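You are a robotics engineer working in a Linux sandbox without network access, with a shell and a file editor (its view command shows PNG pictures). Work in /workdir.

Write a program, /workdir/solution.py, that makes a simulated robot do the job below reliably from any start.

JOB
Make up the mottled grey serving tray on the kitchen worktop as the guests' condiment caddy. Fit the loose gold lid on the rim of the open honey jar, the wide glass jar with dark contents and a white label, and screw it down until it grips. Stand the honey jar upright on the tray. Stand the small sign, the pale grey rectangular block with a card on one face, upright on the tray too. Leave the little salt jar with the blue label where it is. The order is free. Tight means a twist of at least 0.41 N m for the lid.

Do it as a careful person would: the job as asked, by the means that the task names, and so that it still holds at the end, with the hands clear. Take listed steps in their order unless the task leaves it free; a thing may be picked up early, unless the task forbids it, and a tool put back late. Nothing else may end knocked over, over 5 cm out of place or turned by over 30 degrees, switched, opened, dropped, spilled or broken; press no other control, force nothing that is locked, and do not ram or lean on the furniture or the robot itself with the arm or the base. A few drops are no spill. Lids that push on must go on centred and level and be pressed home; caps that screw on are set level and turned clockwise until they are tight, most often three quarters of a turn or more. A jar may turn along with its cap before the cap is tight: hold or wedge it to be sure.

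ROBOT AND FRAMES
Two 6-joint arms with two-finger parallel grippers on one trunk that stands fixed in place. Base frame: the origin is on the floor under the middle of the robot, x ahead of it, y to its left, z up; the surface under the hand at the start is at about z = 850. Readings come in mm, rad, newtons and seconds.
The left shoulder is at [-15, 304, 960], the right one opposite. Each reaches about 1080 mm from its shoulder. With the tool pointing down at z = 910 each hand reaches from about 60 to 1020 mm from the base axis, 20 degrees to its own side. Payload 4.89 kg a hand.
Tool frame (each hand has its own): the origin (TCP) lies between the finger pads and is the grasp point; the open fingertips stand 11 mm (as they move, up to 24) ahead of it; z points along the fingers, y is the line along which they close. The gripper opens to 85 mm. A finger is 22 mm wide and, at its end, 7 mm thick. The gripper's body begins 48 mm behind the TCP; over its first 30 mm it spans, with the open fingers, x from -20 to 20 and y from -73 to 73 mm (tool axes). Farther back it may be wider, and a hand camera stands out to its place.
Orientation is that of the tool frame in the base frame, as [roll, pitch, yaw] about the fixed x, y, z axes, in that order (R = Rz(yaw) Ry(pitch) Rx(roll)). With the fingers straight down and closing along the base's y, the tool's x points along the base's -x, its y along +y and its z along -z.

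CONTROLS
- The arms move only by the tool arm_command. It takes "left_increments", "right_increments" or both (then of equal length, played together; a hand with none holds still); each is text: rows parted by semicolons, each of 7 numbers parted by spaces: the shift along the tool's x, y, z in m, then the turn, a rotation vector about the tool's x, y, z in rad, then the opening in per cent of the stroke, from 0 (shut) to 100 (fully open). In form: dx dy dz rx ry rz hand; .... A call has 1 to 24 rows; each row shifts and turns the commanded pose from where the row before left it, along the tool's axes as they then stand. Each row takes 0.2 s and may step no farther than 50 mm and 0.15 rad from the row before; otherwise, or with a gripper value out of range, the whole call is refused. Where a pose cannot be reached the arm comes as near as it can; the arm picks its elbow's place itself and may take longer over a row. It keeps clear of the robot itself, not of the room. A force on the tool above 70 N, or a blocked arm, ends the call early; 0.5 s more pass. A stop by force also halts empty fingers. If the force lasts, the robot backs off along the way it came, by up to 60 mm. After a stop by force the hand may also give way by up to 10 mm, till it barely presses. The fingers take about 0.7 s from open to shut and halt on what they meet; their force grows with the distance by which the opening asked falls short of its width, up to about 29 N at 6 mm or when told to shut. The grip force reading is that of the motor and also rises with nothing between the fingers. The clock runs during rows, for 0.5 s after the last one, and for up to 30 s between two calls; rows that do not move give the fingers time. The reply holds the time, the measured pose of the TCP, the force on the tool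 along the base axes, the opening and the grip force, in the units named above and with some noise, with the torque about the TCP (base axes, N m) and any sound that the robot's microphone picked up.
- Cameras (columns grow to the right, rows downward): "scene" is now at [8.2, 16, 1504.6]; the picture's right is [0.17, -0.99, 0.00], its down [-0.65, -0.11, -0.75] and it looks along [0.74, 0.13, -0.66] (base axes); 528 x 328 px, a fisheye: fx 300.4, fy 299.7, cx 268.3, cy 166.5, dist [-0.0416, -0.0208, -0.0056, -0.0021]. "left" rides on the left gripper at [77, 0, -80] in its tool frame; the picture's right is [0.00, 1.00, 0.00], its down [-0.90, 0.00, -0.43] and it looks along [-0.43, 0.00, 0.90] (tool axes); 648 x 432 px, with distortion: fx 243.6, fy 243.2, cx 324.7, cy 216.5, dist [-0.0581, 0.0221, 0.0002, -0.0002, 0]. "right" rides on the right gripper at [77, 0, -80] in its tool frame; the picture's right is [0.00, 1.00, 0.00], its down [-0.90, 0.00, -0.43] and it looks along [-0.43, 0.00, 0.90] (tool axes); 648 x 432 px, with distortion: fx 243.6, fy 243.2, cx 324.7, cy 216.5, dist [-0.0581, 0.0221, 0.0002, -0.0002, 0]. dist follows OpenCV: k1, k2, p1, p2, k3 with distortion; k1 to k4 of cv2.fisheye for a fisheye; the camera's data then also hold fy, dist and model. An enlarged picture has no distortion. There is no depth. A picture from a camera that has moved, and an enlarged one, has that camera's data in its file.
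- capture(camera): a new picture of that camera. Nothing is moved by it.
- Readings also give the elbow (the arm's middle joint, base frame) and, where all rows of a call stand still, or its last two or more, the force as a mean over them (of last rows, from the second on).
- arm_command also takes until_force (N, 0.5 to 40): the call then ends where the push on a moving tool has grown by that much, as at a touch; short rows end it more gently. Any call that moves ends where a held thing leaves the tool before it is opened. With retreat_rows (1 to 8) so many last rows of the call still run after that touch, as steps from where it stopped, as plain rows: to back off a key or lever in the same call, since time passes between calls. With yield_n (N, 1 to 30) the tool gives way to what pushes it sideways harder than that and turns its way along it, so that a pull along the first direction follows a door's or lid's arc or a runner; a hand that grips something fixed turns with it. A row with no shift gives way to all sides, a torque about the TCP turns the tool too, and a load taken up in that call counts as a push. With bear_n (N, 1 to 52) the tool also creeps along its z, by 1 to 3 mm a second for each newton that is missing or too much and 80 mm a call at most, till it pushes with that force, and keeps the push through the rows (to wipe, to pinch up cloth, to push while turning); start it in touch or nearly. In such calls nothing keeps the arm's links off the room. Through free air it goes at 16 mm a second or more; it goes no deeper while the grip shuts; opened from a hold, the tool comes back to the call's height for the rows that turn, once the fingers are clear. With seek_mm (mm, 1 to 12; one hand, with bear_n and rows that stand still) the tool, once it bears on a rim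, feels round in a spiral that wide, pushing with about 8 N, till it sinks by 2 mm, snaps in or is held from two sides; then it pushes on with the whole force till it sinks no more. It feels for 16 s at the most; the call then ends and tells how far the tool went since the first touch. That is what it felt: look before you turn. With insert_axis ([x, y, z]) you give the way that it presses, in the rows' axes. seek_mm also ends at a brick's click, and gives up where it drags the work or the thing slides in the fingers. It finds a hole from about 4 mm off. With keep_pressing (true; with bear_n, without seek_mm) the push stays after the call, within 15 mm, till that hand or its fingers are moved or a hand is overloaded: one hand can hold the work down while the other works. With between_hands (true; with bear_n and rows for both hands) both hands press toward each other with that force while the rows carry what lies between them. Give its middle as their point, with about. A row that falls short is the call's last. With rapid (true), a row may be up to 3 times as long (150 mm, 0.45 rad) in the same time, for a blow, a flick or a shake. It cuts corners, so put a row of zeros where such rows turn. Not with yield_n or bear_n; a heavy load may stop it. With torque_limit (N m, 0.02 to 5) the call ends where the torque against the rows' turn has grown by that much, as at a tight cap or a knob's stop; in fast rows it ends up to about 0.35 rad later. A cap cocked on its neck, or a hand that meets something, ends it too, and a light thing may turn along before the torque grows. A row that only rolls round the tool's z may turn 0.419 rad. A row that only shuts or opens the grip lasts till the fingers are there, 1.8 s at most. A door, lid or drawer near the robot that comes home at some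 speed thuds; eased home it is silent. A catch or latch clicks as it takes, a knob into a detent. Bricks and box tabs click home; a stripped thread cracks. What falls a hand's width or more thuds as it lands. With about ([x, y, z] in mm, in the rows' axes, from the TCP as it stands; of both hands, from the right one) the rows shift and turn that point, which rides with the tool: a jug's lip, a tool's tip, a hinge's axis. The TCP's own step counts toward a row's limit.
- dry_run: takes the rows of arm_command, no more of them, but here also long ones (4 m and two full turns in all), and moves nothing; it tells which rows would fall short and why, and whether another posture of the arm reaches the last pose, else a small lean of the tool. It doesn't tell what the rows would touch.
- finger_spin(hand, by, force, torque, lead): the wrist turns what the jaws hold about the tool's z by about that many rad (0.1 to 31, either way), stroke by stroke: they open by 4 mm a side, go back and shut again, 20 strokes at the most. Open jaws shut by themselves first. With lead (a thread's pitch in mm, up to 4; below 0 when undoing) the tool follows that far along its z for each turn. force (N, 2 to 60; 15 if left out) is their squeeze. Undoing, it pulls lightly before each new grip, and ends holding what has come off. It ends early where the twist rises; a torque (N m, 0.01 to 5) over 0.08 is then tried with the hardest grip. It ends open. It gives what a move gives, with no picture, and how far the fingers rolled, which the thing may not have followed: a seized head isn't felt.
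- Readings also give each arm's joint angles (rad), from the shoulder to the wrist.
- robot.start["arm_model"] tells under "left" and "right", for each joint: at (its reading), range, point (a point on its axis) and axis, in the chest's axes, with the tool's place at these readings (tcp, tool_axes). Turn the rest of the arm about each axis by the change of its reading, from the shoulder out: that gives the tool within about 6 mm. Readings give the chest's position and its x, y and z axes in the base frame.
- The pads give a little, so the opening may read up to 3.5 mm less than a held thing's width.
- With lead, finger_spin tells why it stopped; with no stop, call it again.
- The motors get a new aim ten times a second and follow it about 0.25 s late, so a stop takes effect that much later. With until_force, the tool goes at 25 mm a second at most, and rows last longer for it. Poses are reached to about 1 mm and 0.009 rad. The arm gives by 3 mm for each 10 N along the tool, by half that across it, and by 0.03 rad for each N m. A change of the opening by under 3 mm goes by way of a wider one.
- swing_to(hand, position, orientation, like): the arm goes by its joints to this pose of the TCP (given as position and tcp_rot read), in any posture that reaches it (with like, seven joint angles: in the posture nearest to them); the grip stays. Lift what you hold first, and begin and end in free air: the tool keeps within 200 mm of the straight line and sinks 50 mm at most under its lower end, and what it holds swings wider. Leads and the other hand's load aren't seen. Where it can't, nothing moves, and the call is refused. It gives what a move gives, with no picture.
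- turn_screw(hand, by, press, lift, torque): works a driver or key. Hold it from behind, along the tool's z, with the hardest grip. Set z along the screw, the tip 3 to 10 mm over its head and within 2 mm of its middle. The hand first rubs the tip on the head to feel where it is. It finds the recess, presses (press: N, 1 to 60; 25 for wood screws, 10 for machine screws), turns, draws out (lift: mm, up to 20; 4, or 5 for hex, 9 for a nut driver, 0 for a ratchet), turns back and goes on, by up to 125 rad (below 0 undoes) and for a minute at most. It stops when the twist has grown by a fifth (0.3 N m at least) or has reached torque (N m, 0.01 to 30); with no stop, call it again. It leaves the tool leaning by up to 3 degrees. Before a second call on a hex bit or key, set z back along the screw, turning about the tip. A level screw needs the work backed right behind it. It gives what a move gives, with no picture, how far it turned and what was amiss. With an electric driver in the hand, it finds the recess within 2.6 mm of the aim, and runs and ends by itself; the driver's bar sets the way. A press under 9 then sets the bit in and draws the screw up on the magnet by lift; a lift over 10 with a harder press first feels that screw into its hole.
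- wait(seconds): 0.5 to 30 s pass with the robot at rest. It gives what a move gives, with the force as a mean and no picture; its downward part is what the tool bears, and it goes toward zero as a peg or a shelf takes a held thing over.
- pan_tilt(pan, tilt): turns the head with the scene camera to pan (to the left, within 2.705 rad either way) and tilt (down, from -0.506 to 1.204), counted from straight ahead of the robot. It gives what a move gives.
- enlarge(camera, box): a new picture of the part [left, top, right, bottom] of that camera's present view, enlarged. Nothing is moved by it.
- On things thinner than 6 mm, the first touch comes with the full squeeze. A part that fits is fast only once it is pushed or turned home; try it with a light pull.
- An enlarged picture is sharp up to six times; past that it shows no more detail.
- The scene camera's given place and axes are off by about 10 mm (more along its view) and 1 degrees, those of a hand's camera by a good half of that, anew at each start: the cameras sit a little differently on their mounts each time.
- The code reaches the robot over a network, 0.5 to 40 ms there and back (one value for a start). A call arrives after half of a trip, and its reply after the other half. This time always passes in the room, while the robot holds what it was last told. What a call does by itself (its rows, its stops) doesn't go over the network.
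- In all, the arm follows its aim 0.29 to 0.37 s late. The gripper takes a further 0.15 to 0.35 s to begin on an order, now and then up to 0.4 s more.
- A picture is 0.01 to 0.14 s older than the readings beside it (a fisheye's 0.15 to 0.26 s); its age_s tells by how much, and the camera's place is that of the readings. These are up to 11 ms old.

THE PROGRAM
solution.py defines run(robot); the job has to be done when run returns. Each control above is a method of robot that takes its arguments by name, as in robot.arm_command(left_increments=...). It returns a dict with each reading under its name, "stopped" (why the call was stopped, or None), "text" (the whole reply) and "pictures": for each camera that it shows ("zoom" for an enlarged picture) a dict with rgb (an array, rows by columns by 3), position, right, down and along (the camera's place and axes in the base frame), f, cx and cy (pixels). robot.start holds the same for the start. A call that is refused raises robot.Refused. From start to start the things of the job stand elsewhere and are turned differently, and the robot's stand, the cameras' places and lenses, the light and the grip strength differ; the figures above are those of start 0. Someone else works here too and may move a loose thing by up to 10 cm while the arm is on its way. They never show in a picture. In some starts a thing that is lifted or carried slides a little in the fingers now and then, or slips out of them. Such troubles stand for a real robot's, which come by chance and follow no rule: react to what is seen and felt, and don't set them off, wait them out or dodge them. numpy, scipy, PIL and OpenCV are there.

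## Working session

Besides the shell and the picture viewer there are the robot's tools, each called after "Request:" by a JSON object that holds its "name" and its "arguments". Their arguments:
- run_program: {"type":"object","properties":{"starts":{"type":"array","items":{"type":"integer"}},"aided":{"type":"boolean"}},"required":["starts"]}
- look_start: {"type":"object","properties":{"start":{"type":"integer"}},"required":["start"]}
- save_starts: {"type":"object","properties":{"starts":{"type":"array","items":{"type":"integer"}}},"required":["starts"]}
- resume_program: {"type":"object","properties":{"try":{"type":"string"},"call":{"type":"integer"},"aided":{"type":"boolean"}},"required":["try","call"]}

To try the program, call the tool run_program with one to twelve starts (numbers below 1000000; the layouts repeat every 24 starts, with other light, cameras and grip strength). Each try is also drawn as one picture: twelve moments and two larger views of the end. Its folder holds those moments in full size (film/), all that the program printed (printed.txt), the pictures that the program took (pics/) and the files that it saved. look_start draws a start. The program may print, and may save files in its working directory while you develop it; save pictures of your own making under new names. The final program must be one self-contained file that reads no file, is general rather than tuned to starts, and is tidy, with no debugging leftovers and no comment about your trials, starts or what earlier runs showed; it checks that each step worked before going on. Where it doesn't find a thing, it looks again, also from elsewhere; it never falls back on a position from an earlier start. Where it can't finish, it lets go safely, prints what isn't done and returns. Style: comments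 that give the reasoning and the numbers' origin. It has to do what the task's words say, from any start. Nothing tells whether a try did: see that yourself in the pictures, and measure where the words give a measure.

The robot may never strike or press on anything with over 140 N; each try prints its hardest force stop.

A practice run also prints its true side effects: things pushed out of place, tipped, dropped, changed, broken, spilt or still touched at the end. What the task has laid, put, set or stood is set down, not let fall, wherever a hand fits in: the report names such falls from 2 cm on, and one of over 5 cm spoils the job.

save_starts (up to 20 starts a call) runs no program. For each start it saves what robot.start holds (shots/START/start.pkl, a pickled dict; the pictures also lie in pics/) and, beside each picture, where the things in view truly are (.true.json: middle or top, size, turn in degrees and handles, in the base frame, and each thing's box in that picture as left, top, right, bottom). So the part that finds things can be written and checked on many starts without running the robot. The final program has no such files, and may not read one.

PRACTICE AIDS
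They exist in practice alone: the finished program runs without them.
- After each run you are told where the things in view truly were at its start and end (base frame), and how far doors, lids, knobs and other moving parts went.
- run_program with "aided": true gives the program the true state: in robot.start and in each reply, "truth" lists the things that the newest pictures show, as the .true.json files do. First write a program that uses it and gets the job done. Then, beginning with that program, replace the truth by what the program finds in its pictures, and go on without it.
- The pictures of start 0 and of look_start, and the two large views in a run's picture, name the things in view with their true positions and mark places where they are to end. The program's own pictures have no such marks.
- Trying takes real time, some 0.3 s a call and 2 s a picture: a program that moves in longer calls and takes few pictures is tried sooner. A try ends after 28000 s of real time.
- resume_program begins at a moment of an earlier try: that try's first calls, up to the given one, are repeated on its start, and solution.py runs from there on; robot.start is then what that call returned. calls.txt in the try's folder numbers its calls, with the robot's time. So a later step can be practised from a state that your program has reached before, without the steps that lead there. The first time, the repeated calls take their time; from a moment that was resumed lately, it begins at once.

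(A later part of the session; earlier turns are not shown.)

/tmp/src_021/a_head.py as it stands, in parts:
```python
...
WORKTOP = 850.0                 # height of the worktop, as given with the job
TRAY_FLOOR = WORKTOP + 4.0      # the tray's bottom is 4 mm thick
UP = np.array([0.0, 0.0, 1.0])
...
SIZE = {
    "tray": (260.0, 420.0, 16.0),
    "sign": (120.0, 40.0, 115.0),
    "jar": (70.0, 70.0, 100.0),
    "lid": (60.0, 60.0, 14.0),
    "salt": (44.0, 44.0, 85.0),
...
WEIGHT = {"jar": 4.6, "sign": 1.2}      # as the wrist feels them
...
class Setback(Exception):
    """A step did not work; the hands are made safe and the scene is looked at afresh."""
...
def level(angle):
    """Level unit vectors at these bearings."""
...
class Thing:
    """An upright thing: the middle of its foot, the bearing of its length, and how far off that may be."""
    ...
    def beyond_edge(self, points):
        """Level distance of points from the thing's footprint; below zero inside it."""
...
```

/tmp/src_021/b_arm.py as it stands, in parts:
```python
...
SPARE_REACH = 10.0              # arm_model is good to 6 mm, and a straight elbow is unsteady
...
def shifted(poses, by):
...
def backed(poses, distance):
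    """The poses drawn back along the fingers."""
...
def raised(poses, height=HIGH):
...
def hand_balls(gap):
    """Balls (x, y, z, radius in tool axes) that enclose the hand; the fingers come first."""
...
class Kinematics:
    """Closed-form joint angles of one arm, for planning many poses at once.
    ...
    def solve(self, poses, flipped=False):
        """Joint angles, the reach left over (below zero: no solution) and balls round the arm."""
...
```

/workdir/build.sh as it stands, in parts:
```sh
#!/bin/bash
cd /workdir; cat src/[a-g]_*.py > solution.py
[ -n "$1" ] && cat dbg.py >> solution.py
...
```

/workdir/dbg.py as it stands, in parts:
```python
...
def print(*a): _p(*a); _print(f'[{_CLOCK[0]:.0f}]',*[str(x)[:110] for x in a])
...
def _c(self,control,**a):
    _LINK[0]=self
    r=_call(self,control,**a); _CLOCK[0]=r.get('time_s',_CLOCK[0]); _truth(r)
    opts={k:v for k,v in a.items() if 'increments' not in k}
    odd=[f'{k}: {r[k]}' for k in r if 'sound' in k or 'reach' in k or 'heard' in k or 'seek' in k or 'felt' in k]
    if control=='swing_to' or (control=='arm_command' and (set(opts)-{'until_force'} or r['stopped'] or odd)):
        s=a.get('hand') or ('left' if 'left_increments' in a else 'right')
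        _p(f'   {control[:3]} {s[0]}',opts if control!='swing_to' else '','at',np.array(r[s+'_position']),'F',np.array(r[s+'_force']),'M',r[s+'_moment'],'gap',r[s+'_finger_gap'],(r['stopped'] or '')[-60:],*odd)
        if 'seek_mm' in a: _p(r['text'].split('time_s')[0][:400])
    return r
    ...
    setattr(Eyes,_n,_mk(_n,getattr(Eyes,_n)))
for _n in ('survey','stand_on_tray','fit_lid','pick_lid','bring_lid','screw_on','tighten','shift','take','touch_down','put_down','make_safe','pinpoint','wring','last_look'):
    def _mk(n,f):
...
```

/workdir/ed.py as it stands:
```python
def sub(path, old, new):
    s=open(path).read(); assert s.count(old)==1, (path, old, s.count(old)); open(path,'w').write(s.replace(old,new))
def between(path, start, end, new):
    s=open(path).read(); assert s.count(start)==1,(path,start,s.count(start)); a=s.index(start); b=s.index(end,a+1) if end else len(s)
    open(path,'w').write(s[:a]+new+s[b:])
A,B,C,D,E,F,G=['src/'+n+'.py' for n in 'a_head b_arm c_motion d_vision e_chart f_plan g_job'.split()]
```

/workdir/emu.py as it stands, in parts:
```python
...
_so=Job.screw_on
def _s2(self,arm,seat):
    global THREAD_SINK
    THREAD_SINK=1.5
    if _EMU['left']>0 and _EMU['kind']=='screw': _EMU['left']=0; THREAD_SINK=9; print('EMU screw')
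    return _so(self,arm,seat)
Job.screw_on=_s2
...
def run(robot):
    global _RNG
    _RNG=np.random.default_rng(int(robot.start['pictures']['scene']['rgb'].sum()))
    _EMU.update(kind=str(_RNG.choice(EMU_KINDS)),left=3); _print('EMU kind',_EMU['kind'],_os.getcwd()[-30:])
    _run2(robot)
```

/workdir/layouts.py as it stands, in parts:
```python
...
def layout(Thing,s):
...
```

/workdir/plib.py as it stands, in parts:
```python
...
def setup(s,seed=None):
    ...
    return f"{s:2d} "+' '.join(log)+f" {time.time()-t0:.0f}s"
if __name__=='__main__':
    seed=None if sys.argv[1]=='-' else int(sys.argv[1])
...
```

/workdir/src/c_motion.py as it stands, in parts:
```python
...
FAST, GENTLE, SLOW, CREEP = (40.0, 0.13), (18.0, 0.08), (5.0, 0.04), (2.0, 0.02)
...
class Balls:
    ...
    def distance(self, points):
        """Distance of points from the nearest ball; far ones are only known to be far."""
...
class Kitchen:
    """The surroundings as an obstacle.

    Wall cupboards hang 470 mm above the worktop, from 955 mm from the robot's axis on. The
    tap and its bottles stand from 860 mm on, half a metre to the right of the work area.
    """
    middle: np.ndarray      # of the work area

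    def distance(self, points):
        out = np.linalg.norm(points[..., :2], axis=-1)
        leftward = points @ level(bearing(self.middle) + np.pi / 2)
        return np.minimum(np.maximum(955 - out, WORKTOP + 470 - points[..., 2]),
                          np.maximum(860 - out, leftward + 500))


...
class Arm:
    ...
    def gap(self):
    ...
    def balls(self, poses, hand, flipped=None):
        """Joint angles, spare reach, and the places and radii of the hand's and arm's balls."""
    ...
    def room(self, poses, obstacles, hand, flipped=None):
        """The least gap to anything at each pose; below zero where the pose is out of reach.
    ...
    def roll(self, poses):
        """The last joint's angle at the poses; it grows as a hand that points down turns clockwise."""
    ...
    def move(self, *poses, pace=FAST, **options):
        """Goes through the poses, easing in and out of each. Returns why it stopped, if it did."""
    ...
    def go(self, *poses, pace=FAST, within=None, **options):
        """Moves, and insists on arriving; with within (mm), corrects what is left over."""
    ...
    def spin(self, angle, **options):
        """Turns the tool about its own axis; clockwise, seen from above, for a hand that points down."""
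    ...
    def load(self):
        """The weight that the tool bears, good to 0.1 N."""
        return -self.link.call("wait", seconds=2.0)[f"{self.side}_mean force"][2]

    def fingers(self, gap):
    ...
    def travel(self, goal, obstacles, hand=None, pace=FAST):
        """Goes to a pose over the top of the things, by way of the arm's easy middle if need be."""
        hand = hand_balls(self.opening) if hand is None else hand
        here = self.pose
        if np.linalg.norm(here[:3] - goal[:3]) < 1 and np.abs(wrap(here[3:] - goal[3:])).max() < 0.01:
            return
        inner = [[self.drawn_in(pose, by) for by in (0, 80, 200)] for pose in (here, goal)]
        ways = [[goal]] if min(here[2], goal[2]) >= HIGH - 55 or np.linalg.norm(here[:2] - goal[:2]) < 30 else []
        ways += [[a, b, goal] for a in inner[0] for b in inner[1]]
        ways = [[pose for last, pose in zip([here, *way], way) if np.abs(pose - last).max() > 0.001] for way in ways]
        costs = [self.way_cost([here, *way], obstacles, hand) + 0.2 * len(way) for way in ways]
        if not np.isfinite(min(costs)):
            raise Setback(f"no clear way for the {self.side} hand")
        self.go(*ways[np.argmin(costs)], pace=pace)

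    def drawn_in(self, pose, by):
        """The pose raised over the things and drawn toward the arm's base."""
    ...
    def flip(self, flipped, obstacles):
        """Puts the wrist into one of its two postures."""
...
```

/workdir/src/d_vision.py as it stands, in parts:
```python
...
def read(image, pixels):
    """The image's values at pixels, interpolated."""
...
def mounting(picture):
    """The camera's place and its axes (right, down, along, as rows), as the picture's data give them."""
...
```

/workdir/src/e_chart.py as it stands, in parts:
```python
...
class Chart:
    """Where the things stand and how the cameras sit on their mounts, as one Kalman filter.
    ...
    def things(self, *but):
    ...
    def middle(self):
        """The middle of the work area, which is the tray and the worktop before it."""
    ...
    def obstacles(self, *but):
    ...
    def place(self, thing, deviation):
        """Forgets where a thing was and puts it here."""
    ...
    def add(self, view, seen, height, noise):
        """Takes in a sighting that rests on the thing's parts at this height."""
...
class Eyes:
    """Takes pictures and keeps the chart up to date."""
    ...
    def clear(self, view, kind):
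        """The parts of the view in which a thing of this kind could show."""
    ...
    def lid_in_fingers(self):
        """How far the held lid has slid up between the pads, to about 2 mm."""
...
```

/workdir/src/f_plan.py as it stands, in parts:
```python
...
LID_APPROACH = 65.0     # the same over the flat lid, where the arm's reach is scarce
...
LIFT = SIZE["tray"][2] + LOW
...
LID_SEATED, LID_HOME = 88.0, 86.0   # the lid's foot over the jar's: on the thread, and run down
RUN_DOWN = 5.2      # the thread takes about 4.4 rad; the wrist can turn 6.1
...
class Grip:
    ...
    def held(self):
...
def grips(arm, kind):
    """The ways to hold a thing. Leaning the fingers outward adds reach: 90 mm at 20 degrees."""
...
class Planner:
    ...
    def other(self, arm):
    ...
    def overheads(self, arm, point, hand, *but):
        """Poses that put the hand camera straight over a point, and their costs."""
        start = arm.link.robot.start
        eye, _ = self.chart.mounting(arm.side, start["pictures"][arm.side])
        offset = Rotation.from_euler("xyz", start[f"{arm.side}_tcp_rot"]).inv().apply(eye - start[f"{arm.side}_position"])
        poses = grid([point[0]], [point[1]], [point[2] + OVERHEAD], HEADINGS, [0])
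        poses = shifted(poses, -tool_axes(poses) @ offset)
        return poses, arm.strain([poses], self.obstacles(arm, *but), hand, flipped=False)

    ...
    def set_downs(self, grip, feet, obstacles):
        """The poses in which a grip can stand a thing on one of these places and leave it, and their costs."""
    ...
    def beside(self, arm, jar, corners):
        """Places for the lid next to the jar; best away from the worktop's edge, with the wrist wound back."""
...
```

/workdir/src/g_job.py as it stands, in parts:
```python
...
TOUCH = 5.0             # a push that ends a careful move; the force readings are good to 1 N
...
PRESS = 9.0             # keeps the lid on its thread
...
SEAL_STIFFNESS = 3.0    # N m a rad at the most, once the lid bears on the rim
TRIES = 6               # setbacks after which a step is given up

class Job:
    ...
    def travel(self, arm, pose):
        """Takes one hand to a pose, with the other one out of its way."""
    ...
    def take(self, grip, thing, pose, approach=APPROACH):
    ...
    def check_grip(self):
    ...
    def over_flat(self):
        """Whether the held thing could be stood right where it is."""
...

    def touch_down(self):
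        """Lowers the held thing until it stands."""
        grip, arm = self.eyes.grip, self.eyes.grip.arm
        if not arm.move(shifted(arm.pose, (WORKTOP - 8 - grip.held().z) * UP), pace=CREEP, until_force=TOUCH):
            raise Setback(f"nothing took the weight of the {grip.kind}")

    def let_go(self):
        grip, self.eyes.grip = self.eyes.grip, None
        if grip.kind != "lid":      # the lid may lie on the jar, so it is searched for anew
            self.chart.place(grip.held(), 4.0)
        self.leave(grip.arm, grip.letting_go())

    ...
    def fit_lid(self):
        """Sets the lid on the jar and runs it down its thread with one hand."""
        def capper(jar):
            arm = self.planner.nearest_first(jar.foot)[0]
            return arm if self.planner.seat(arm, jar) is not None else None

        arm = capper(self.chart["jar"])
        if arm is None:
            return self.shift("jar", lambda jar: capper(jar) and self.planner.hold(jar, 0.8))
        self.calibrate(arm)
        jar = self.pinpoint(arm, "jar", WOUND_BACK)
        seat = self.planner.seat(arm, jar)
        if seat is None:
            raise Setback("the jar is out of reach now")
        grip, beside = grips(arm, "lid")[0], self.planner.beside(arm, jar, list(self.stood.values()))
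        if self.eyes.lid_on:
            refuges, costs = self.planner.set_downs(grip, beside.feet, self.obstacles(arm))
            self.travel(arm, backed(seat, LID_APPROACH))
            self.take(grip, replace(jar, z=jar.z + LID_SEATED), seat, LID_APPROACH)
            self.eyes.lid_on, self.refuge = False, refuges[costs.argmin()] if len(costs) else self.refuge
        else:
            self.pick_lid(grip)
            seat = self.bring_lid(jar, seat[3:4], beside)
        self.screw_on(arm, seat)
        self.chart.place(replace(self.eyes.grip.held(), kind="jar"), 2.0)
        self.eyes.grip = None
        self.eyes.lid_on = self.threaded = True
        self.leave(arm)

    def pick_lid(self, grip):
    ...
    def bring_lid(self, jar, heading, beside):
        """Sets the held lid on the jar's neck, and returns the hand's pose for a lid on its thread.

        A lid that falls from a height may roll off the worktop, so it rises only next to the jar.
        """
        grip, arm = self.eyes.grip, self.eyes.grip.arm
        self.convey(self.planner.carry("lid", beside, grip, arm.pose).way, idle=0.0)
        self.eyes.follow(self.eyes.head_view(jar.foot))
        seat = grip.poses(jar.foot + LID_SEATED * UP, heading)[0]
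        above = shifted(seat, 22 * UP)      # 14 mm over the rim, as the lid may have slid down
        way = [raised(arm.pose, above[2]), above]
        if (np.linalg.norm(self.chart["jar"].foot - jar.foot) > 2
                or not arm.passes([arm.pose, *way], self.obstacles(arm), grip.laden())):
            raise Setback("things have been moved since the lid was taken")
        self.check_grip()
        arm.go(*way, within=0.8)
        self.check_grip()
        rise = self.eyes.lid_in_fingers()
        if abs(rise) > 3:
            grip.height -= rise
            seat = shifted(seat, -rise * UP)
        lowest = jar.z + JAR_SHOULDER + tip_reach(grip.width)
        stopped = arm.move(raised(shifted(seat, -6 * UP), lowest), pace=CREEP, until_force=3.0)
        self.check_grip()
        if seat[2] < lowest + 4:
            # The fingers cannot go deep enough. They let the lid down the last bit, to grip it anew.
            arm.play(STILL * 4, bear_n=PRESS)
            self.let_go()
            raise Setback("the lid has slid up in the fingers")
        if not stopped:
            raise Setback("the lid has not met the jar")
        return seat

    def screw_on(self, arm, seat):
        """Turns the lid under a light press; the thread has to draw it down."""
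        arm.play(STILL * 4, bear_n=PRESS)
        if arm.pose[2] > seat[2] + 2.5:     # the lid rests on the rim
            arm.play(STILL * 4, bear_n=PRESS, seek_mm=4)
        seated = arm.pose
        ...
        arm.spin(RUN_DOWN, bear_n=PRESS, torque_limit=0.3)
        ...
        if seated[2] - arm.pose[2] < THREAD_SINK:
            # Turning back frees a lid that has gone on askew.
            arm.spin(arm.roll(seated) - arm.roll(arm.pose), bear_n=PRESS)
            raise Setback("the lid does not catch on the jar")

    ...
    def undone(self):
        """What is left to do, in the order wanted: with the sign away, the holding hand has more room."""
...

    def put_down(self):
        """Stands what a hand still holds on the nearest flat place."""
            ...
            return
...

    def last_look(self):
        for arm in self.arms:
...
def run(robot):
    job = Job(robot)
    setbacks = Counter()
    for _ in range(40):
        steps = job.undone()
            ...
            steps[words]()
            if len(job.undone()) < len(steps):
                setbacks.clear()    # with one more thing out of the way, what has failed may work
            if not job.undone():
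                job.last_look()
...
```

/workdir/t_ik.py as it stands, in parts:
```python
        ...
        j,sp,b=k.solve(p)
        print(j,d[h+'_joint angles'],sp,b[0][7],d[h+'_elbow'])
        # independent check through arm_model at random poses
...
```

```bash
cd /workdir && cat > /tmp/d.py <<'E'
exec(open('plib.py').read().split("if __name__")[0])
import glob
for run,t in (('022_start65',600),('022_start66',117),('022_start67',600),('022_start69',235)):
    D=[pickle.load(open(f,'rb')) for f in sorted(glob.glob(f'runs/{run}/v*.pkl'))]; d=[x for x in D if x['t']<t][-1]
    chart,arms,P=setup(int(run[-2:])%24); arms[0].link.readings.update(d['read']); chart.known.clear()
    for th in d['things']: chart.place(Thing(**th),th['error']/2.5)
    arm=arms[1]; hand=hand_balls(85); print(run,d['t'],arm.pose,chart.middle)
    K=Kitchen(chart.middle)
    for name,pose,fl in (('here',arm.pose,False),('raised',raised(arm.pose),False),('in80',arm.drawn_in(arm.pose,80),False),('in200',arm.drawn_in(arm.pose,200),False),('flip',arm.flipping[True],True)):
        j,sp,pl,r=arm.balls(pose,hand,fl); g=K.distance(pl)-r; k=g.argmin(); print('  ',name,'spare %.0f kitchen %.0f'%(sp,g[k]),k,pl[k],r[k],'R %.0f'%np.hypot(*pl[k,:2]),'room',arm.room(pose[None],chart.things(),hand,fl))
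E
python3 /tmp/d.py
```

```text
022_start65 498.5 [ 965.8  -378.2  1015.4    -2.36   -0.49] [ 877.86 -181.53  850.  ]
   here spare 48 kitchen 28 30 [ 880.31 -463.76 1242.16] 50.0 R 995 room [52.93]
   raised spare 45 kitchen 18 30 [ 880.31 -463.76 1251.76] 50.0 R 995 room [61.81]
   in80 spare 121 kitchen 18 35 [ 680.19 -569.99 1211.77] 62.0 R 887 room [82.47]
   in200 spare 232 kitchen 4 35 [ 554.07 -568.35 1214.05] 62.0 R 794 room [76.5]
   flip spare 287 kitchen 59 35 [ 473.76 -566.91 1238.16] 62.0 R 739 room [175.54]
022_start66 115.8 [ 960.   -279.7  1029.9     1.05    0.91] [ 864.95 -192.63  850.  ]
   here spare 82 kitchen 55 35 [ 747.82 -558.44 1141.05] 62.0 R 933 room [51.93]
   raised spare 82 kitchen 55 35 [ 747.82 -558.44 1141.05] 62.0 R 933 room [51.93]
   in80 spare 160 kitchen 30 35 [ 663.07 -565.79 1144.9 ] 62.0 R 872 room [75.87]
   in200 spare 272 kitchen 14 35 [ 534.16 -573.76 1153.19] 62.0 R 784 room [74.97]
   flip spare 287 kitchen 59 35 [ 473.76 -567.01 1238.16] 62.0 R 739 room [146.18]
022_start67 461.0 [ 981.4  -385.7  1015.4    -2.35   -0.49] [ 895.26 -191.72  850.  ]
   here spare 33 kitchen 28 30 [ 896.08 -471.43 1242.16] 50.0 R 1013 room [53.57]
   raised spare 30 kitchen 18 30 [ 896.08 -471.43 1251.76] 50.0 R 1013 room [62.37]
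   in80 spare 106 kitchen 18 30 [ 816.14 -474.41 1251.76] 50.0 R 944 room [82.78]
   in200 spare 217 kitchen -4 35 [ 569.57 -574.06 1214.21] 62.0 R 809 room [79.]
   flip spare 287 kitchen 59 35 [ 473.86 -567.11 1238.26] 62.0 R 739 room [180.41]
022_start69 217.2 [ 449.5  -627.1  1045.1     2.65    0.  ] [717.44 405.08 850.  ]
   here spare 349 kitchen 19 31 [ 467.4  -645.21 1287.05] 44.0 R 797 room [214.16]
   raised spare 349 kitchen 19 31 [ 467.4  -645.21 1287.05] 44.0 R 797 room [214.16]
   in80 spare 403 kitchen 90 31 [ 395.44 -608.85 1287.05] 44.0 R 726 room [214.16]
   in200 spare -1 kitchen 192 31 [ 285.2  -555.44 1287.06] 44.0 R 624 room [-1.]
   flip spare 287 kitchen 59 35 [ 473.76 -567.11 1238.16] 62.0 R 739 room [234.93]
```

```bash
cd /workdir && python3 - <<'E'
from ed import *
sub(C,'''    tap and its bottles stand from 860 mm on, half a metre to the right of the work area.''','''    tap stands from 875 mm on, 600 mm or more to the right of the work area's middle.''')
sub(C,'np.maximum(860 - out, leftward + 500))','np.maximum(875 - out, leftward + 600))')
sub(C,'''        ways += [[a, b, goal] for a in inner[0] for b in inner[1]]
''','''        ways += [[a, b, goal] for a in inner[0] for b in inner[1]]
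        ways += [[a, self.flipping[self.flipped], b, goal] for a, b in zip(*inner)]
''')
between(G,'''    def touch_down(self):''','''    def let_go(self):''','''    def touch_down(self):
        """Lowers the held thing until it stands. It may hang lower than it was gripped."""
        grip, arm = self.eyes.grip, self.eyes.grip.arm
        for height, pace in ((WORKTOP + LIFT, SLOW), (WORKTOP - 8, CREEP)):
            drop = grip.held().z - height
            if drop > 3 and arm.move(shifted(arm.pose, -drop * UP), pace=pace, until_force=TOUCH):
                return
        raise Setback(f"nothing took the weight of the {grip.kind}")

''')
between(G,'''    def put_down(self):''','''    def last_look(self):''','''    def turn_back(self):
        """Takes a held thing back to the last flat place, unless it is over one."""
        grip, arm = self.eyes.grip, self.eyes.grip.arm
        if not self.over_flat() or grip.held().z > WORKTOP + 2 * LIFT:
            clear = shifted(arm.pose, LIFT * UP)
            arm.go(clear, raised(self.refuge, clear[2]), pace=GENTLE)

    def make_safe(self):
        """Empties the hands and takes both away; one that is hemmed in tries again after the other."""
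        grip, steps = self.eyes.grip, []
        if grip and grip.arm.gap < 5:
            # What has fallen may stand right beside the fingers, so they stay shut until they are clear.
            self.eyes.grip = None
            steps = [partial(self.leave, grip.arm, 0.0)]
        elif grip:
            steps = [self.turn_back, self.touch_down, self.let_go]
        arms = sorted(self.arms, key=lambda arm: arm.flipped)
        for step in steps + [partial(step, arm) for step in (self.leave, self.rest, self.rest) for arm in arms]:
            try:
                step()
            except Setback as setback:
                print(f"Setback: {setback}.")

''')
sub(G,'''            if len(job.undone()) < len(steps):
                setbacks.clear()    # with one more thing out of the way, what has failed may work
''','''            if len(job.undone()) < fewest:
                fewest = len(job.undone())
                setbacks.clear()    # with one more thing out of the way, what has failed may work
''')
sub(G,'''    setbacks = Counter()
    for _ in range(40):''','''    setbacks, fewest = Counter(), len(job.undone())
    for _ in range(6 * TRIES):''')
sub(G,'TRIES = 6 ','TRIES = 8 ')
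# the lid: one way down onto the neck, wherever it was taken from
between(G,'''        grip, beside = grips(arm, "lid")[0]''','''        self.chart.place(replace(self.eyes.grip.held()''','''        grip, beside = grips(arm, "lid")[0], self.planner.beside(arm, jar, list(self.stood.values()))
        if self.eyes.lid_on:    # it lies there loose after a setback
            refuges, costs = self.planner.set_downs(grip, beside.feet, self.obstacles(arm))
            self.travel(arm, backed(seat, LID_APPROACH))
            self.take(grip, replace(jar, z=jar.z + LID_SEATED), seat, LID_APPROACH)
            self.eyes.lid_on, self.refuge = False, refuges[costs.argmin()] if len(costs) else self.refuge
        else:
            self.pick_lid(grip)
            seat = self.bring_lid(jar, seat[3:4], beside)
        self.screw_on(self.seat_lid(jar, seat))
''')
sub(G,'''"""Sets the held lid on the jar's neck, and returns the hand's pose for a lid on its thread.''','''"""Carries the held lid over the jar, and returns the hand's pose for a lid on its thread.''')
sub(G,'''        arm.go(*way, within=0.8)
        self.check_grip()
        rise = self.eyes.lid_in_fingers()
''','''        arm.go(*way, within=0.8)
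        self.check_grip()
        return seat

    def seat_lid(self, jar, seat):
        """Lowers the lid onto the neck. Returns the seat's pose, allowing for how the lid sits in the fingers."""
        grip, arm = self.eyes.grip, self.eyes.grip.arm
        rise = self.eyes.lid_in_fingers()
''')
sub(G,'''    def screw_on(self, arm, seat):
        """Turns the lid under a light press; the thread has to draw it down."""
''','''    def screw_on(self, seat):
        """Turns the lid under a light press; the thread has to draw it down."""
        arm = self.eyes.grip.arm
''')
sub(G,'''            # Turning back frees a lid that has gone on askew.
            arm.spin(arm.roll(seated) - arm.roll(arm.pose), bear_n=PRESS)
''','''            # Turning back frees a lid that has gone on askew. Lifted, it might still take the jar along.
            arm.spin(arm.roll(seated) - arm.roll(arm.pose), bear_n=PRESS)
            self.let_go()
''')
sub('dbg.py',"'touch_down','put_down','make_safe'","'touch_down','seat_lid','make_safe'")
sub('emu.py','def _s2(self,arm,seat):','def _s2(self,seat):'); sub('emu.py','return _so(self,arm,seat)','return _so(self,seat)')
E
cat > fake.py <<'E'
"""python3 fake.py mode seed a b -- the whole Job on a kinematic stand-in (no pictures, no physics).
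mode: letters m (mover), s (slips), v (verbose)."""
import sys,glob,time
exec(''.join(open(f).read() for f in sorted(glob.glob('src/[a-g]_*.py'))))
import layouts
SALT={13:(720,313),16:(766,180),21:(720,211),23:(778,180)}
class Fake:
    class Refused(Exception): pass
    def __init__(self,s,seed,mode):
        self.start,self.T=layouts.layout(Thing,s); self.start=dict(self.start); self.mode=mode
        if s in SALT: self.T['salt']=Thing('salt',*SALT[s])
        self.rng=np.random.default_rng([s,seed]); self.home={k:replace(t) for k,t in self.T.items()}
        self.K={a:Kinematics(self.start,a) for a in('left','right')}
        self.P={a:np.array(self.start[a+'_position'],float) for a in self.K}; self.R={a:Rotation.from_euler('xyz',self.start[a+'_tcp_rot']).as_matrix() for a in self.K}
        self.gap={a:85. for a in self.K}; self.flip={a:False for a in self.K}; self.held={a:None for a in self.K}
        self.lid_on=False; self.turn=0.; self.t=0.; self.notes=[]; self.moves=1 if 'm' in mode else 0; self.when=self.rng.integers(8,110); self.calls=0; self.sunk=False
    def pose(self,a):
        R=self.R[a]; return np.array([*self.P[a],np.arctan2(R[0,1],-R[1,1]),np.arctan2(R[2,0],-R[2,2])])
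    def reply(self,stopped=None):
        r={'time_s':self.t,'stopped':stopped}
        for a in self.K:
            h=self.held[a]
            r.update({a+'_position':self.P[a].copy(),a+'_tcp_rot':Rotation.from_matrix(self.R[a]).as_euler('xyz'),a+'_finger_gap':self.gap[a],a+'_joint angles':self.K[a].solve(self.pose(a),self.flip[a])[0],
              a+'_moment':[0,0,min(2*self.turn,.7) if h and h[0]=='cap' else 0],a+'_mean force':[0,0,-WEIGHT.get(h[0],0) if h and not self.sunk else 0]})
        return r
    def note(self,s):
        if s not in self.notes: self.notes.append(s)
    def ground(self,t): return TRAY_FLOOR if self.T['tray'].beyond_edge(t.foot)<0 else WORKTOP
    def shove(self):
        busy={h[0] for h in self.held.values() if h}
        if 'cap' in busy: busy.add('jar')
        ks=[k for k in self.T if k not in busy and self.T[k].z==WORKTOP and (k!='tray' or all(t.z==WORKTOP for t in self.T.values()))]
        ks=[k for k in ks if all(np.linalg.norm(p-self.T[k].foot)>230 for p in self.P.values())]
        for _ in range(50 if ks else 0):
            k=self.rng.choice(ks); d=self.rng.uniform(40,100)*level(self.rng.uniform(0,6.28)); n=replace(self.T[k],x=self.T[k].x+d[0],y=self.T[k].y+d[1])
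            l=self.home['lid']; wall=level(np.array(-np.pi/4 if l.y<0 else 0.)); depth=(n.outline-l.foot)@wall
            if all(o.beyond_edge(n.outline).min()>10 and n.beyond_edge(o.outline).min()>10 for o in self.T.values() if o.kind!=k) and depth.min()>-110 and depth.max()<480 and ((n.outline-l.foot)@np.cross(UP,wall)).min()>-150:
                self.T[k]=n; self.moves-=1; self.note(f'moved {k} to {n.x:.0f},{n.y:.0f} @{self.t:.0f}'); return
    def arm_command(self,until_force=None,bear_n=None,**kw):
        a='left' if 'left_increments' in kw else 'right'; self.calls+=1
        if self.moves and self.calls>self.when: self.shove()
        for row in kw[a+'_increments'].split(';'):
            v=np.array(row.split(),float); self.t+=.2; old=self.pose(a)
            if np.linalg.norm(v[:3])>.0501 or (np.linalg.norm(v[3:6])>.1501 and not(abs(v[5])<.419 and not v[:5].any())): raise self.Refused('row too long')
            P=self.P[a]+self.R[a]@v[:3]*1000; h=self.held[a]
            if bear_n and v[5]>0: P[2]-=2.8*v[5]/RUN_DOWN
            if bear_n and v[5]<0: P[2]-=2.8*v[5]/RUN_DOWN
            self.P[a],self.R[a]=P,self.R[a]@Rotation.from_rotvec(v[3:6]).as_matrix(); p=self.pose(a)
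            if self.K[a].solve(p,self.flip[a])[1]<-SPARE_REACH or (self.K[a].solve(p,self.flip[a])[1]==-1 and self.t>5): self.note(f'REACH {a} @{self.t:.0f}'[:-1])
            if h and h[0]=='cap': self.turn+=v[5]
            elif h and h[0]!='side':
                t=self.T[h[0]]; f=P+Rotation.from_rotvec(UP*(p[3]-h[2])).apply(h[1]); t.x,t.y,t.z=f; t.yaw=h[3]+p[3]-h[2]
                g=self.ground(t)
                if h[0]=='lid' and np.linalg.norm((t.foot-self.T['jar'].foot)[:2])<10: g=self.T['jar'].z+LID_SEATED
                if t.z<=g and until_force and P[2]<old[2]: self.P[a][2]+=g-t.z; t.z=g; return self.reply('touch')
                if 's' in self.mode and t.z>g+8 and t.z<g+30 and not self.sunk and h[0]!='lid' and self.rng.random()<.012: self.sunk=True
            want=v[6]*.85
            if h and want>self.gap[a]+3:
                self.held[a]=None; self.sunk=False
                if h[0]=='lid' and self.T['lid'].z>900: self.lid_on=True; del self.T['lid']
                elif h[0] in self.T:
                    t=self.T[h[0]]
                    if t.z>self.ground(t)+2: self.note(f'DROP {h[0]} {t.z-850:.0f}')
                    t.z=self.ground(t)
            if not self.held[a]:
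                self.gap[a]=want
                if want<1:
                    for k,t in self.T.items():
                        if k in('jar','sign','lid') and t.beyond_edge(P)<0 and P[2]<t.top+15:
                            if k=='jar' and P[2]>t.z+95: self.held[a]=('cap',) if 'cap' in self.mode or self.job.threaded else None; self.gap[a]=59.
                            elif k=='jar' and self.flip[a]: self.held[a]=('side',); self.gap[a]=69.
                            else: self.held[a]=(k,t.foot-P,p[3],t.yaw); self.gap[a]=SIZE[k][1]-1
            arm=[x for x in self.job.arms if x.side==a][0]; _,_,pl,r=arm.balls(p,hand_balls(self.gap[a]),self.flip[a])
            for k,t in self.T.items():
                if (np.linalg.norm((P-t.foot)[:2])>35 or k in('salt',)) and t.beyond_edge(P)>0 and (t.distance(pl)-r).min()<-3: self.note(f'HIT {k} {a} @{self.t:.0f}'[:-1])
            l=self.home['lid']; wall=level(np.array(-np.pi/4 if l.y<0 else 0.)); tap=l.foot+np.outer(np.linspace(229,401,8),wall)-575*np.cross(UP,wall)
            if (np.linalg.norm((pl[:,None]-tap)[...,:2],axis=-1)-r[:,None]).min()<25: self.note('TAP')
        return self.reply()
    def swing_to(self,hand,position,orientation,like):
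        self.P[hand]=np.array(position); self.R[hand]=Rotation.from_euler('xyz',orientation).as_matrix(); self.flip[hand]=like[5]<0; return self.reply()
    def wait(self,seconds): self.t+=seconds; return self.reply()
    def pan_tilt(self,**k): return self.reply()
class V:
    def __init__(s,c,eye): s.camera,s.eye=c,eye
    def centre(s,g,h): return g
def view(self,camera,box=None):
    F=self.link.robot
    if camera=='scene': return V(camera,None)
    st=F.start; eye,_=self.chart.mounting(camera,st['pictures'][camera]); off=Rotation.from_euler('xyz',st[camera+'_tcp_rot']).inv().apply(eye-st[camera+'_position'])
    return V(camera,F.P[camera]+F.R[camera]@off)
def see(self,k,v):
    F=self.link.robot; t=F.T[k]; old=self.chart[k] if k in self.chart.known else None
    if old is None or np.linalg.norm((old.foot-t.foot)[:2])>8 or old.error>9.5 and v.camera!='scene':
        d=F.rng.normal(0,1,3)*(1.2 if k!='jar' else .4); self.chart.place(replace(t,x=t.x+d[0],y=t.y+d[1],yaw=t.yaw+d[2]/60),F.rng.uniform(2,3.7) if v.camera!='scene' else 9)
def follow(self,v):
    F=self.link.robot; shown={k for k in self.chart.known if k in F.T and (v.camera=='scene' or np.linalg.norm((F.T[k].foot-v.eye)[:2])<(330 if k!='tray' else 450))}
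    for k in shown: see(self,k,v)
    if v.camera!='scene': self.seen_close|=shown
    return shown
def discover(self,v,kinds):
    F=self.link.robot
    for k in kinds:
        if k=='lid' and F.lid_on: self.lid_on=True
        else: see(self,k,v); self.seen_close.discard(k)
Eyes.view,Eyes.follow,Eyes.discover=view,follow,discover; Eyes.lid_in_fingers=lambda s:0.
Chart.add=lambda self,v,seen,h,n: self.place(seen,.3)
_ji=Job.__init__
def ji(self,robot): _ji(self,robot); robot.job=self
Job.__init__=ji
if __name__=='__main__':
    mode,seed=sys.argv[1],int(sys.argv[2]); _print=print
    for s in range(int(sys.argv[3]),int(sys.argv[4])):
        F=Fake(s,seed,mode); said=[]; print=lambda x: said.append(f'{x[9:] if x.startswith("Setback") else x}@{F.t:.0f}'); t0=time.time(); run(F)
        c=Counter(x.split('@')[0] for x in said); m=min(-F.T['tray'].beyond_edge(F.T[k].outline).max() for k in('jar','sign'))
        _print(f'{s:2d}/{seed} m{m:.0f} t{F.t:.0f} cpu{time.time()-t0:.0f}',F.notes,said if 'v' in mode else dict(c),flush=True)
E
export OMP_NUM_THREADS=1; (timeout 560 python3 fake.py - 0 0 12 > /tmp/p0.txt 2>&1 & timeout 560 python3 fake.py - 0 12 24 > /tmp/p1.txt 2>&1; wait); cat /tmp/p0.txt /tmp/p1.txt | cut -c1-260
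```

```text
 0/0 m45 t242 cpu13 [] {'Done.': 1}
 1/0 m47 t193 cpu15 [] {'Done.': 1}
 2/0 m37 t193 cpu11 [] {'Done.': 1}
 3/0 m53 t344 cpu66 [] {'Done.': 1}
 4/0 m56 t202 cpu13 [] {'Done.': 1}
 5/0 m43 t245 cpu18 ['HIT salt right @20'] {'Done.': 1}
 6/0 m50 t197 cpu10 [] {'Done.': 1}
 7/0 m43 t214 cpu11 [] {'Done.': 1}
 8/0 m49 t204 cpu15 [] {'Done.': 1}
 9/0 m47 t190 cpu8 [] {'Done.': 1}
10/0 m64 t208 cpu14 [] {'Done.': 1}
11/0 m56 t204 cpu10 [] {'Done.': 1}
12/0 m60 t190 cpu13 [] {'Done.': 1}
13/0 m49 t178 cpu27 [] {'Done.': 1}
14/0 m61 t198 cpu17 [] {'Done.': 1}
15/0 m48 t218 cpu11 [] {'Done.': 1}
16/0 m52 t196 cpu29 [] {'Done.': 1}
17/0 m45 t190 cpu12 [] {'Done.': 1}
18/0 m46 t207 cpu14 ['HIT jar right @7'] {'Done.': 1}
19/0 m44 t211 cpu12 [] {'Done.': 1}
20/0 m51 t232 cpu21 [] {'Done.': 1}
21/0 m49 t184 cpu20 [] {'Done.': 1}
22/0 m54 t227 cpu22 [] {'Done.': 1}
23/0 m52 t178 cpu21 [] {'Done.': 1}
```

```bash
cd /workdir && wc -l src/*.py fake.py && cat src/a_head.py src/b_arm.py
```

```text
  108 src/a_head.py
  115 src/b_arm.py
  269 src/c_motion.py
  275 src/d_vision.py
  211 src/e_chart.py
  292 src/f_plan.py
  490 src/g_job.py
  115 fake.py
 1875 total
"""Make up the condiment caddy: close the honey jar, then stand it and the sign on the tray.

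Lengths are in mm, angles in rad, forces in N and twists in N m, all in the base frame.

A hand pose is (x, y, z, heading, tilt). The fingers always close along a level line, so
that what they hold stays upright. The heading is the side on which the hand camera stands
out; a positive tilt leans the fingers toward that side, which turns the camera up.
"""
from collections import Counter
from dataclasses import dataclass, replace
from functools import partial

import cv2
import numpy as np
from scipy.spatial.transform import Rotation

WORKTOP = 850.0                 # height of the worktop, as given with the job
TRAY_FLOOR = WORKTOP + 4.0      # the tray's bottom is 4 mm thick
UP = np.array([0.0, 0.0, 1.0])

# Outer sizes of the things: length, width, height. The jar's height includes its lid.
SIZE = {
    "tray": (260.0, 420.0, 16.0),
    "sign": (120.0, 40.0, 115.0),
    "jar": (70.0, 70.0, 100.0),
    "lid": (60.0, 60.0, 14.0),
    "salt": (44.0, 44.0, 85.0),
}
WEIGHT = {"jar": 4.6, "sign": 1.2}      # as the wrist feels them
ROUND = ("jar", "lid", "salt")
CORNER = {"tray": 62.0, "sign": 0.0, **{kind: SIZE[kind][0] / 2 for kind in ROUND}}     # radii


class Setback(Exception):
    """A step did not work; the hands are made safe and the scene is looked at afresh."""


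def wrap(angle):
    return (angle + np.pi) % (2 * np.pi) - np.pi


def ramp(values, zero_at, one_at):
    return np.clip((values - zero_at) / (one_at - zero_at), 0, 1)


def level(angle):
    """Level unit vectors at these bearings."""
    return np.stack([np.cos(angle), np.sin(angle), np.zeros_like(angle)], -1)


def bearing(vector):
    return np.arctan2(vector[..., 1], vector[..., 0])


def grid(*axes):
    """Every combination of the given values, one to a row."""
    return np.stack(np.meshgrid(*axes, indexing="ij"), -1).reshape(-1, len(axes)).astype(float)


@dataclass
class Thing:
    """An upright thing: the middle of its foot, the bearing of its length, and how far off that may be."""
    kind: str
    x: float
    y: float
    z: float = WORKTOP
    yaw: float = 0.0
    error: float = 0.0

    @property
    def foot(self):
        return np.array([self.x, self.y, self.z])

    @property
    def top(self):
        return self.z + SIZE[self.kind][2]

    @property
    def sides(self):
        """The directions of its length and width."""
        return level(self.yaw + np.r_[0, np.pi / 2])

    @property
    def outline(self):
        """Points round the foot and round the top."""
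        length, width, height = SIZE[self.kind]
        if self.kind in ROUND:
            ring = length / 2 * level(np.arange(12) * np.pi / 6)
        else:
            own = grid(np.linspace(-0.5, 0.5, 7), np.linspace(-0.5, 0.5, int(width / 60) + 2))
            ring = own[np.abs(own).max(1) == 0.5] * (length, width) @ self.sides
        return self.foot + np.concatenate([ring, ring + height * UP])

    def beyond_edge(self, points):
        """Level distance of points from the thing's footprint; below zero inside it."""
        own = np.abs((points - self.foot) @ self.sides.T) - np.array(SIZE[self.kind][:2]) / 2 + CORNER[self.kind]
        return box_distance(own[..., 0], own[..., 1]) - CORNER[self.kind]

    def distance(self, points):
        """The least distance that points may have from the thing; below zero inside it."""
        return box_distance(self.beyond_edge(points) - self.error, points[..., 2] - self.top)


def box_distance(a, b):
    """Joins the distances beyond two faces that are square to each other."""
    return np.hypot(np.maximum(a, 0), np.maximum(b, 0)) + np.minimum(np.maximum(a, b), 0)


# ---------------------------------------------------------------------------- the arms

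# Link lengths as arm_model gives them: upper arm, forearm, the wrist's sideways offset,
# the wrist link, and from the wrist's centre to the TCP.
UPPER_ARM, FOREARM, OFFSET, WRIST, HAND = 425.0, 392.0, 134.0, 100.0, 242.0
STROKE = 85.0                   # the gripper's full opening
SPARE_REACH = 10.0              # arm_model is good to 6 mm, and a straight elbow is unsteady
SPARE_TURN = 0.06               # kept from the ends of each joint's range
CLEAR, ROOMY = 6.0, 30.0        # the least planned gap to anything, and the gap that is aimed for
HIGH = WORKTOP + 175.0          # TCP height at which the hand passes over all the things


def tool_axes(poses):
    """Rotation matrices (tool x, y, z as columns) of hand poses."""
    ahead = level(poses[..., 3])
    cos, sin = np.cos(poses[..., 4:5]), np.sin(poses[..., 4:5])
    x, z = ahead * cos + UP * sin, ahead * sin - UP * cos
    return np.stack([x, np.cross(z, x), z], -1)


def shifted(poses, by):
    moved = np.array(poses, float)
    moved[..., :3] += by
    return moved


def backed(poses, distance):
    """The poses drawn back along the fingers."""
    return shifted(poses, -distance * tool_axes(poses)[..., 2])


def raised(poses, height=HIGH):
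    return shifted(poses, np.maximum(height - poses[..., 2:3], 0) * UP)


def tip_reach(gap):
    """How far the fingertips stand ahead of the TCP: 11 mm open, 24 mm shut, on a 57 mm link."""
    return np.sqrt(57.0 ** 2 - (gap / 2 - 5.0) ** 2) - 32.0


def hand_balls(gap):
    """Balls (x, y, z, radius in tool axes) that enclose the hand; the fingers come first."""
    pad, tip = gap / 2 + 4, tip_reach(gap)
    fingers = [(x, s * pad, z, 5.0) for s in (-1, 1) for x in (-7, 7) for z in (tip - 5, tip - 18)]
    links = [(0, s * y, z, r) for s in (-1, 1)
             for y, z, r in ((pad + 9, tip - 38, 14), (pad + 12, -48, 16), (56, -70, 18))]
    palm = [(x, y, -56, 8.0) for x in (-13, 0, 13) for y in (-24, 0, 24)]
    body = [(0, 0, -82, 27)] + [(0, 0, z, 41) for z in (-115, -145, -180, -210)]
    camera = [(80, 0, -90, 26), (55, 0, -115, 14)]
    return np.array(fingers + links + palm + body + camera, float)


FINGER_BALLS = 14               # so many of hand_balls belong to the fingers and their links


def through(*poses):
    """Poses at close steps along straight lines through the given ones."""
    path = [np.array([poses[0]], float)]
    for a, b in zip(poses, poses[1:]):
        steps = max(np.linalg.norm(b[:3] - a[:3]) / 12.0, np.abs(b[3:] - a[3:]).max() / 0.07, 1)
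        path.append(np.linspace(a, b, int(np.ceil(steps)) + 1)[1:])
    return np.concatenate(path)


class Kinematics:
    """Closed-form joint angles of one arm, for planning many poses at once.

    The elbow is always up. With the wrist unflipped the arm reaches farthest with the tool
    pointing down; flipped, the wrist lies above a level tool and so clears the worktop.
    """

    def __init__(self, start, side):
        model = start["arm_model"][side]
        self.base = np.array(start["chest position"]) + model["point"][0]
        self.range = np.array(model["range"])
        self.mirror = 1.0 if side == "right" else -1.0

    def solve(self, poses, flipped=False):
        """Joint angles, the reach left over (below zero: no solution) and balls round the arm."""
        axes = tool_axes(poses)
        x, z = axes[..., 0], axes[..., 2]
        centre = poses[..., :3] - HAND * z - self.base
        radius = np.maximum(np.hypot(centre[..., 0], centre[..., 1]), OFFSET + 1)
        azimuth = bearing(centre) - self.mirror * np.arcsin(OFFSET / radius)
        out, aside = level(azimuth), self.mirror * level(azimuth + np.pi / 2)
        sign = -1.0 if flipped else 1.0
        pitch = sign * np.arccos(np.clip((z * aside).sum(-1), -1, 1))
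        lean = np.arctan2(-sign * z[..., 2], sign * (z * out).sum(-1))
        link = out * np.sin(lean)[..., None] + UP * np.cos(lean)[..., None]
        wrist = centre - WRIST * link - OFFSET * aside
        span = np.linalg.norm(wrist, axis=-1)
        bend = np.arccos(np.clip((span ** 2 - UPPER_ARM ** 2 - FOREARM ** 2)
                                 / (2 * UPPER_ARM * FOREARM), -1, 1))
        lift = (np.arctan2((wrist * out).sum(-1), wrist[..., 2])
                - np.arctan2(FOREARM * np.sin(bend), UPPER_ARM + FOREARM * np.cos(bend)))
        middle = self.range[4].mean()
        nod = wrap(lift + bend + np.pi / 2 - lean - middle) + middle
        roll = self.mirror * np.arctan2((np.cross(x, link) * z).sum(-1), -(x * link).sum(-1))
        joints = np.stack([self.mirror * azimuth, lift, 0 * lift, bend, nod, pitch, roll], -1)

        room = np.minimum(joints - self.range[:, 0], self.range[:, 1] - joints)
        within = np.delete(room, 2, -1).min(-1) > SPARE_TURN        # joint 3 is a dummy
        # Near a straight wrist, or near the base axis, small steps need large joint turns.
        steady = (np.abs(np.sin(pitch)) > 0.35) & (radius > 280)
        spare = np.where(within & steady, UPPER_ARM + FOREARM - span - SPARE_REACH, -1.0)

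        elbow = UPPER_ARM * (out * np.sin(lift)[..., None] + UP * np.cos(lift)[..., None])
        parts = [(centre - 15 * z, 50), (centre + 25 * link, 44), (centre - 55 * link, 46),
                 (centre - WRIST * link, 60), (wrist + 65 * aside, 46), (wrist, 62),
                 (elbow, 75), (elbow + 150 * aside, 80)]
        parts += [(wrist + (elbow - wrist) * k / 6, 48) for k in range(1, 6)]
        places = np.stack([place for place, _ in parts], -2) + self.base
        return joints, spare, (places, np.array([size for _, size in parts], float))
```

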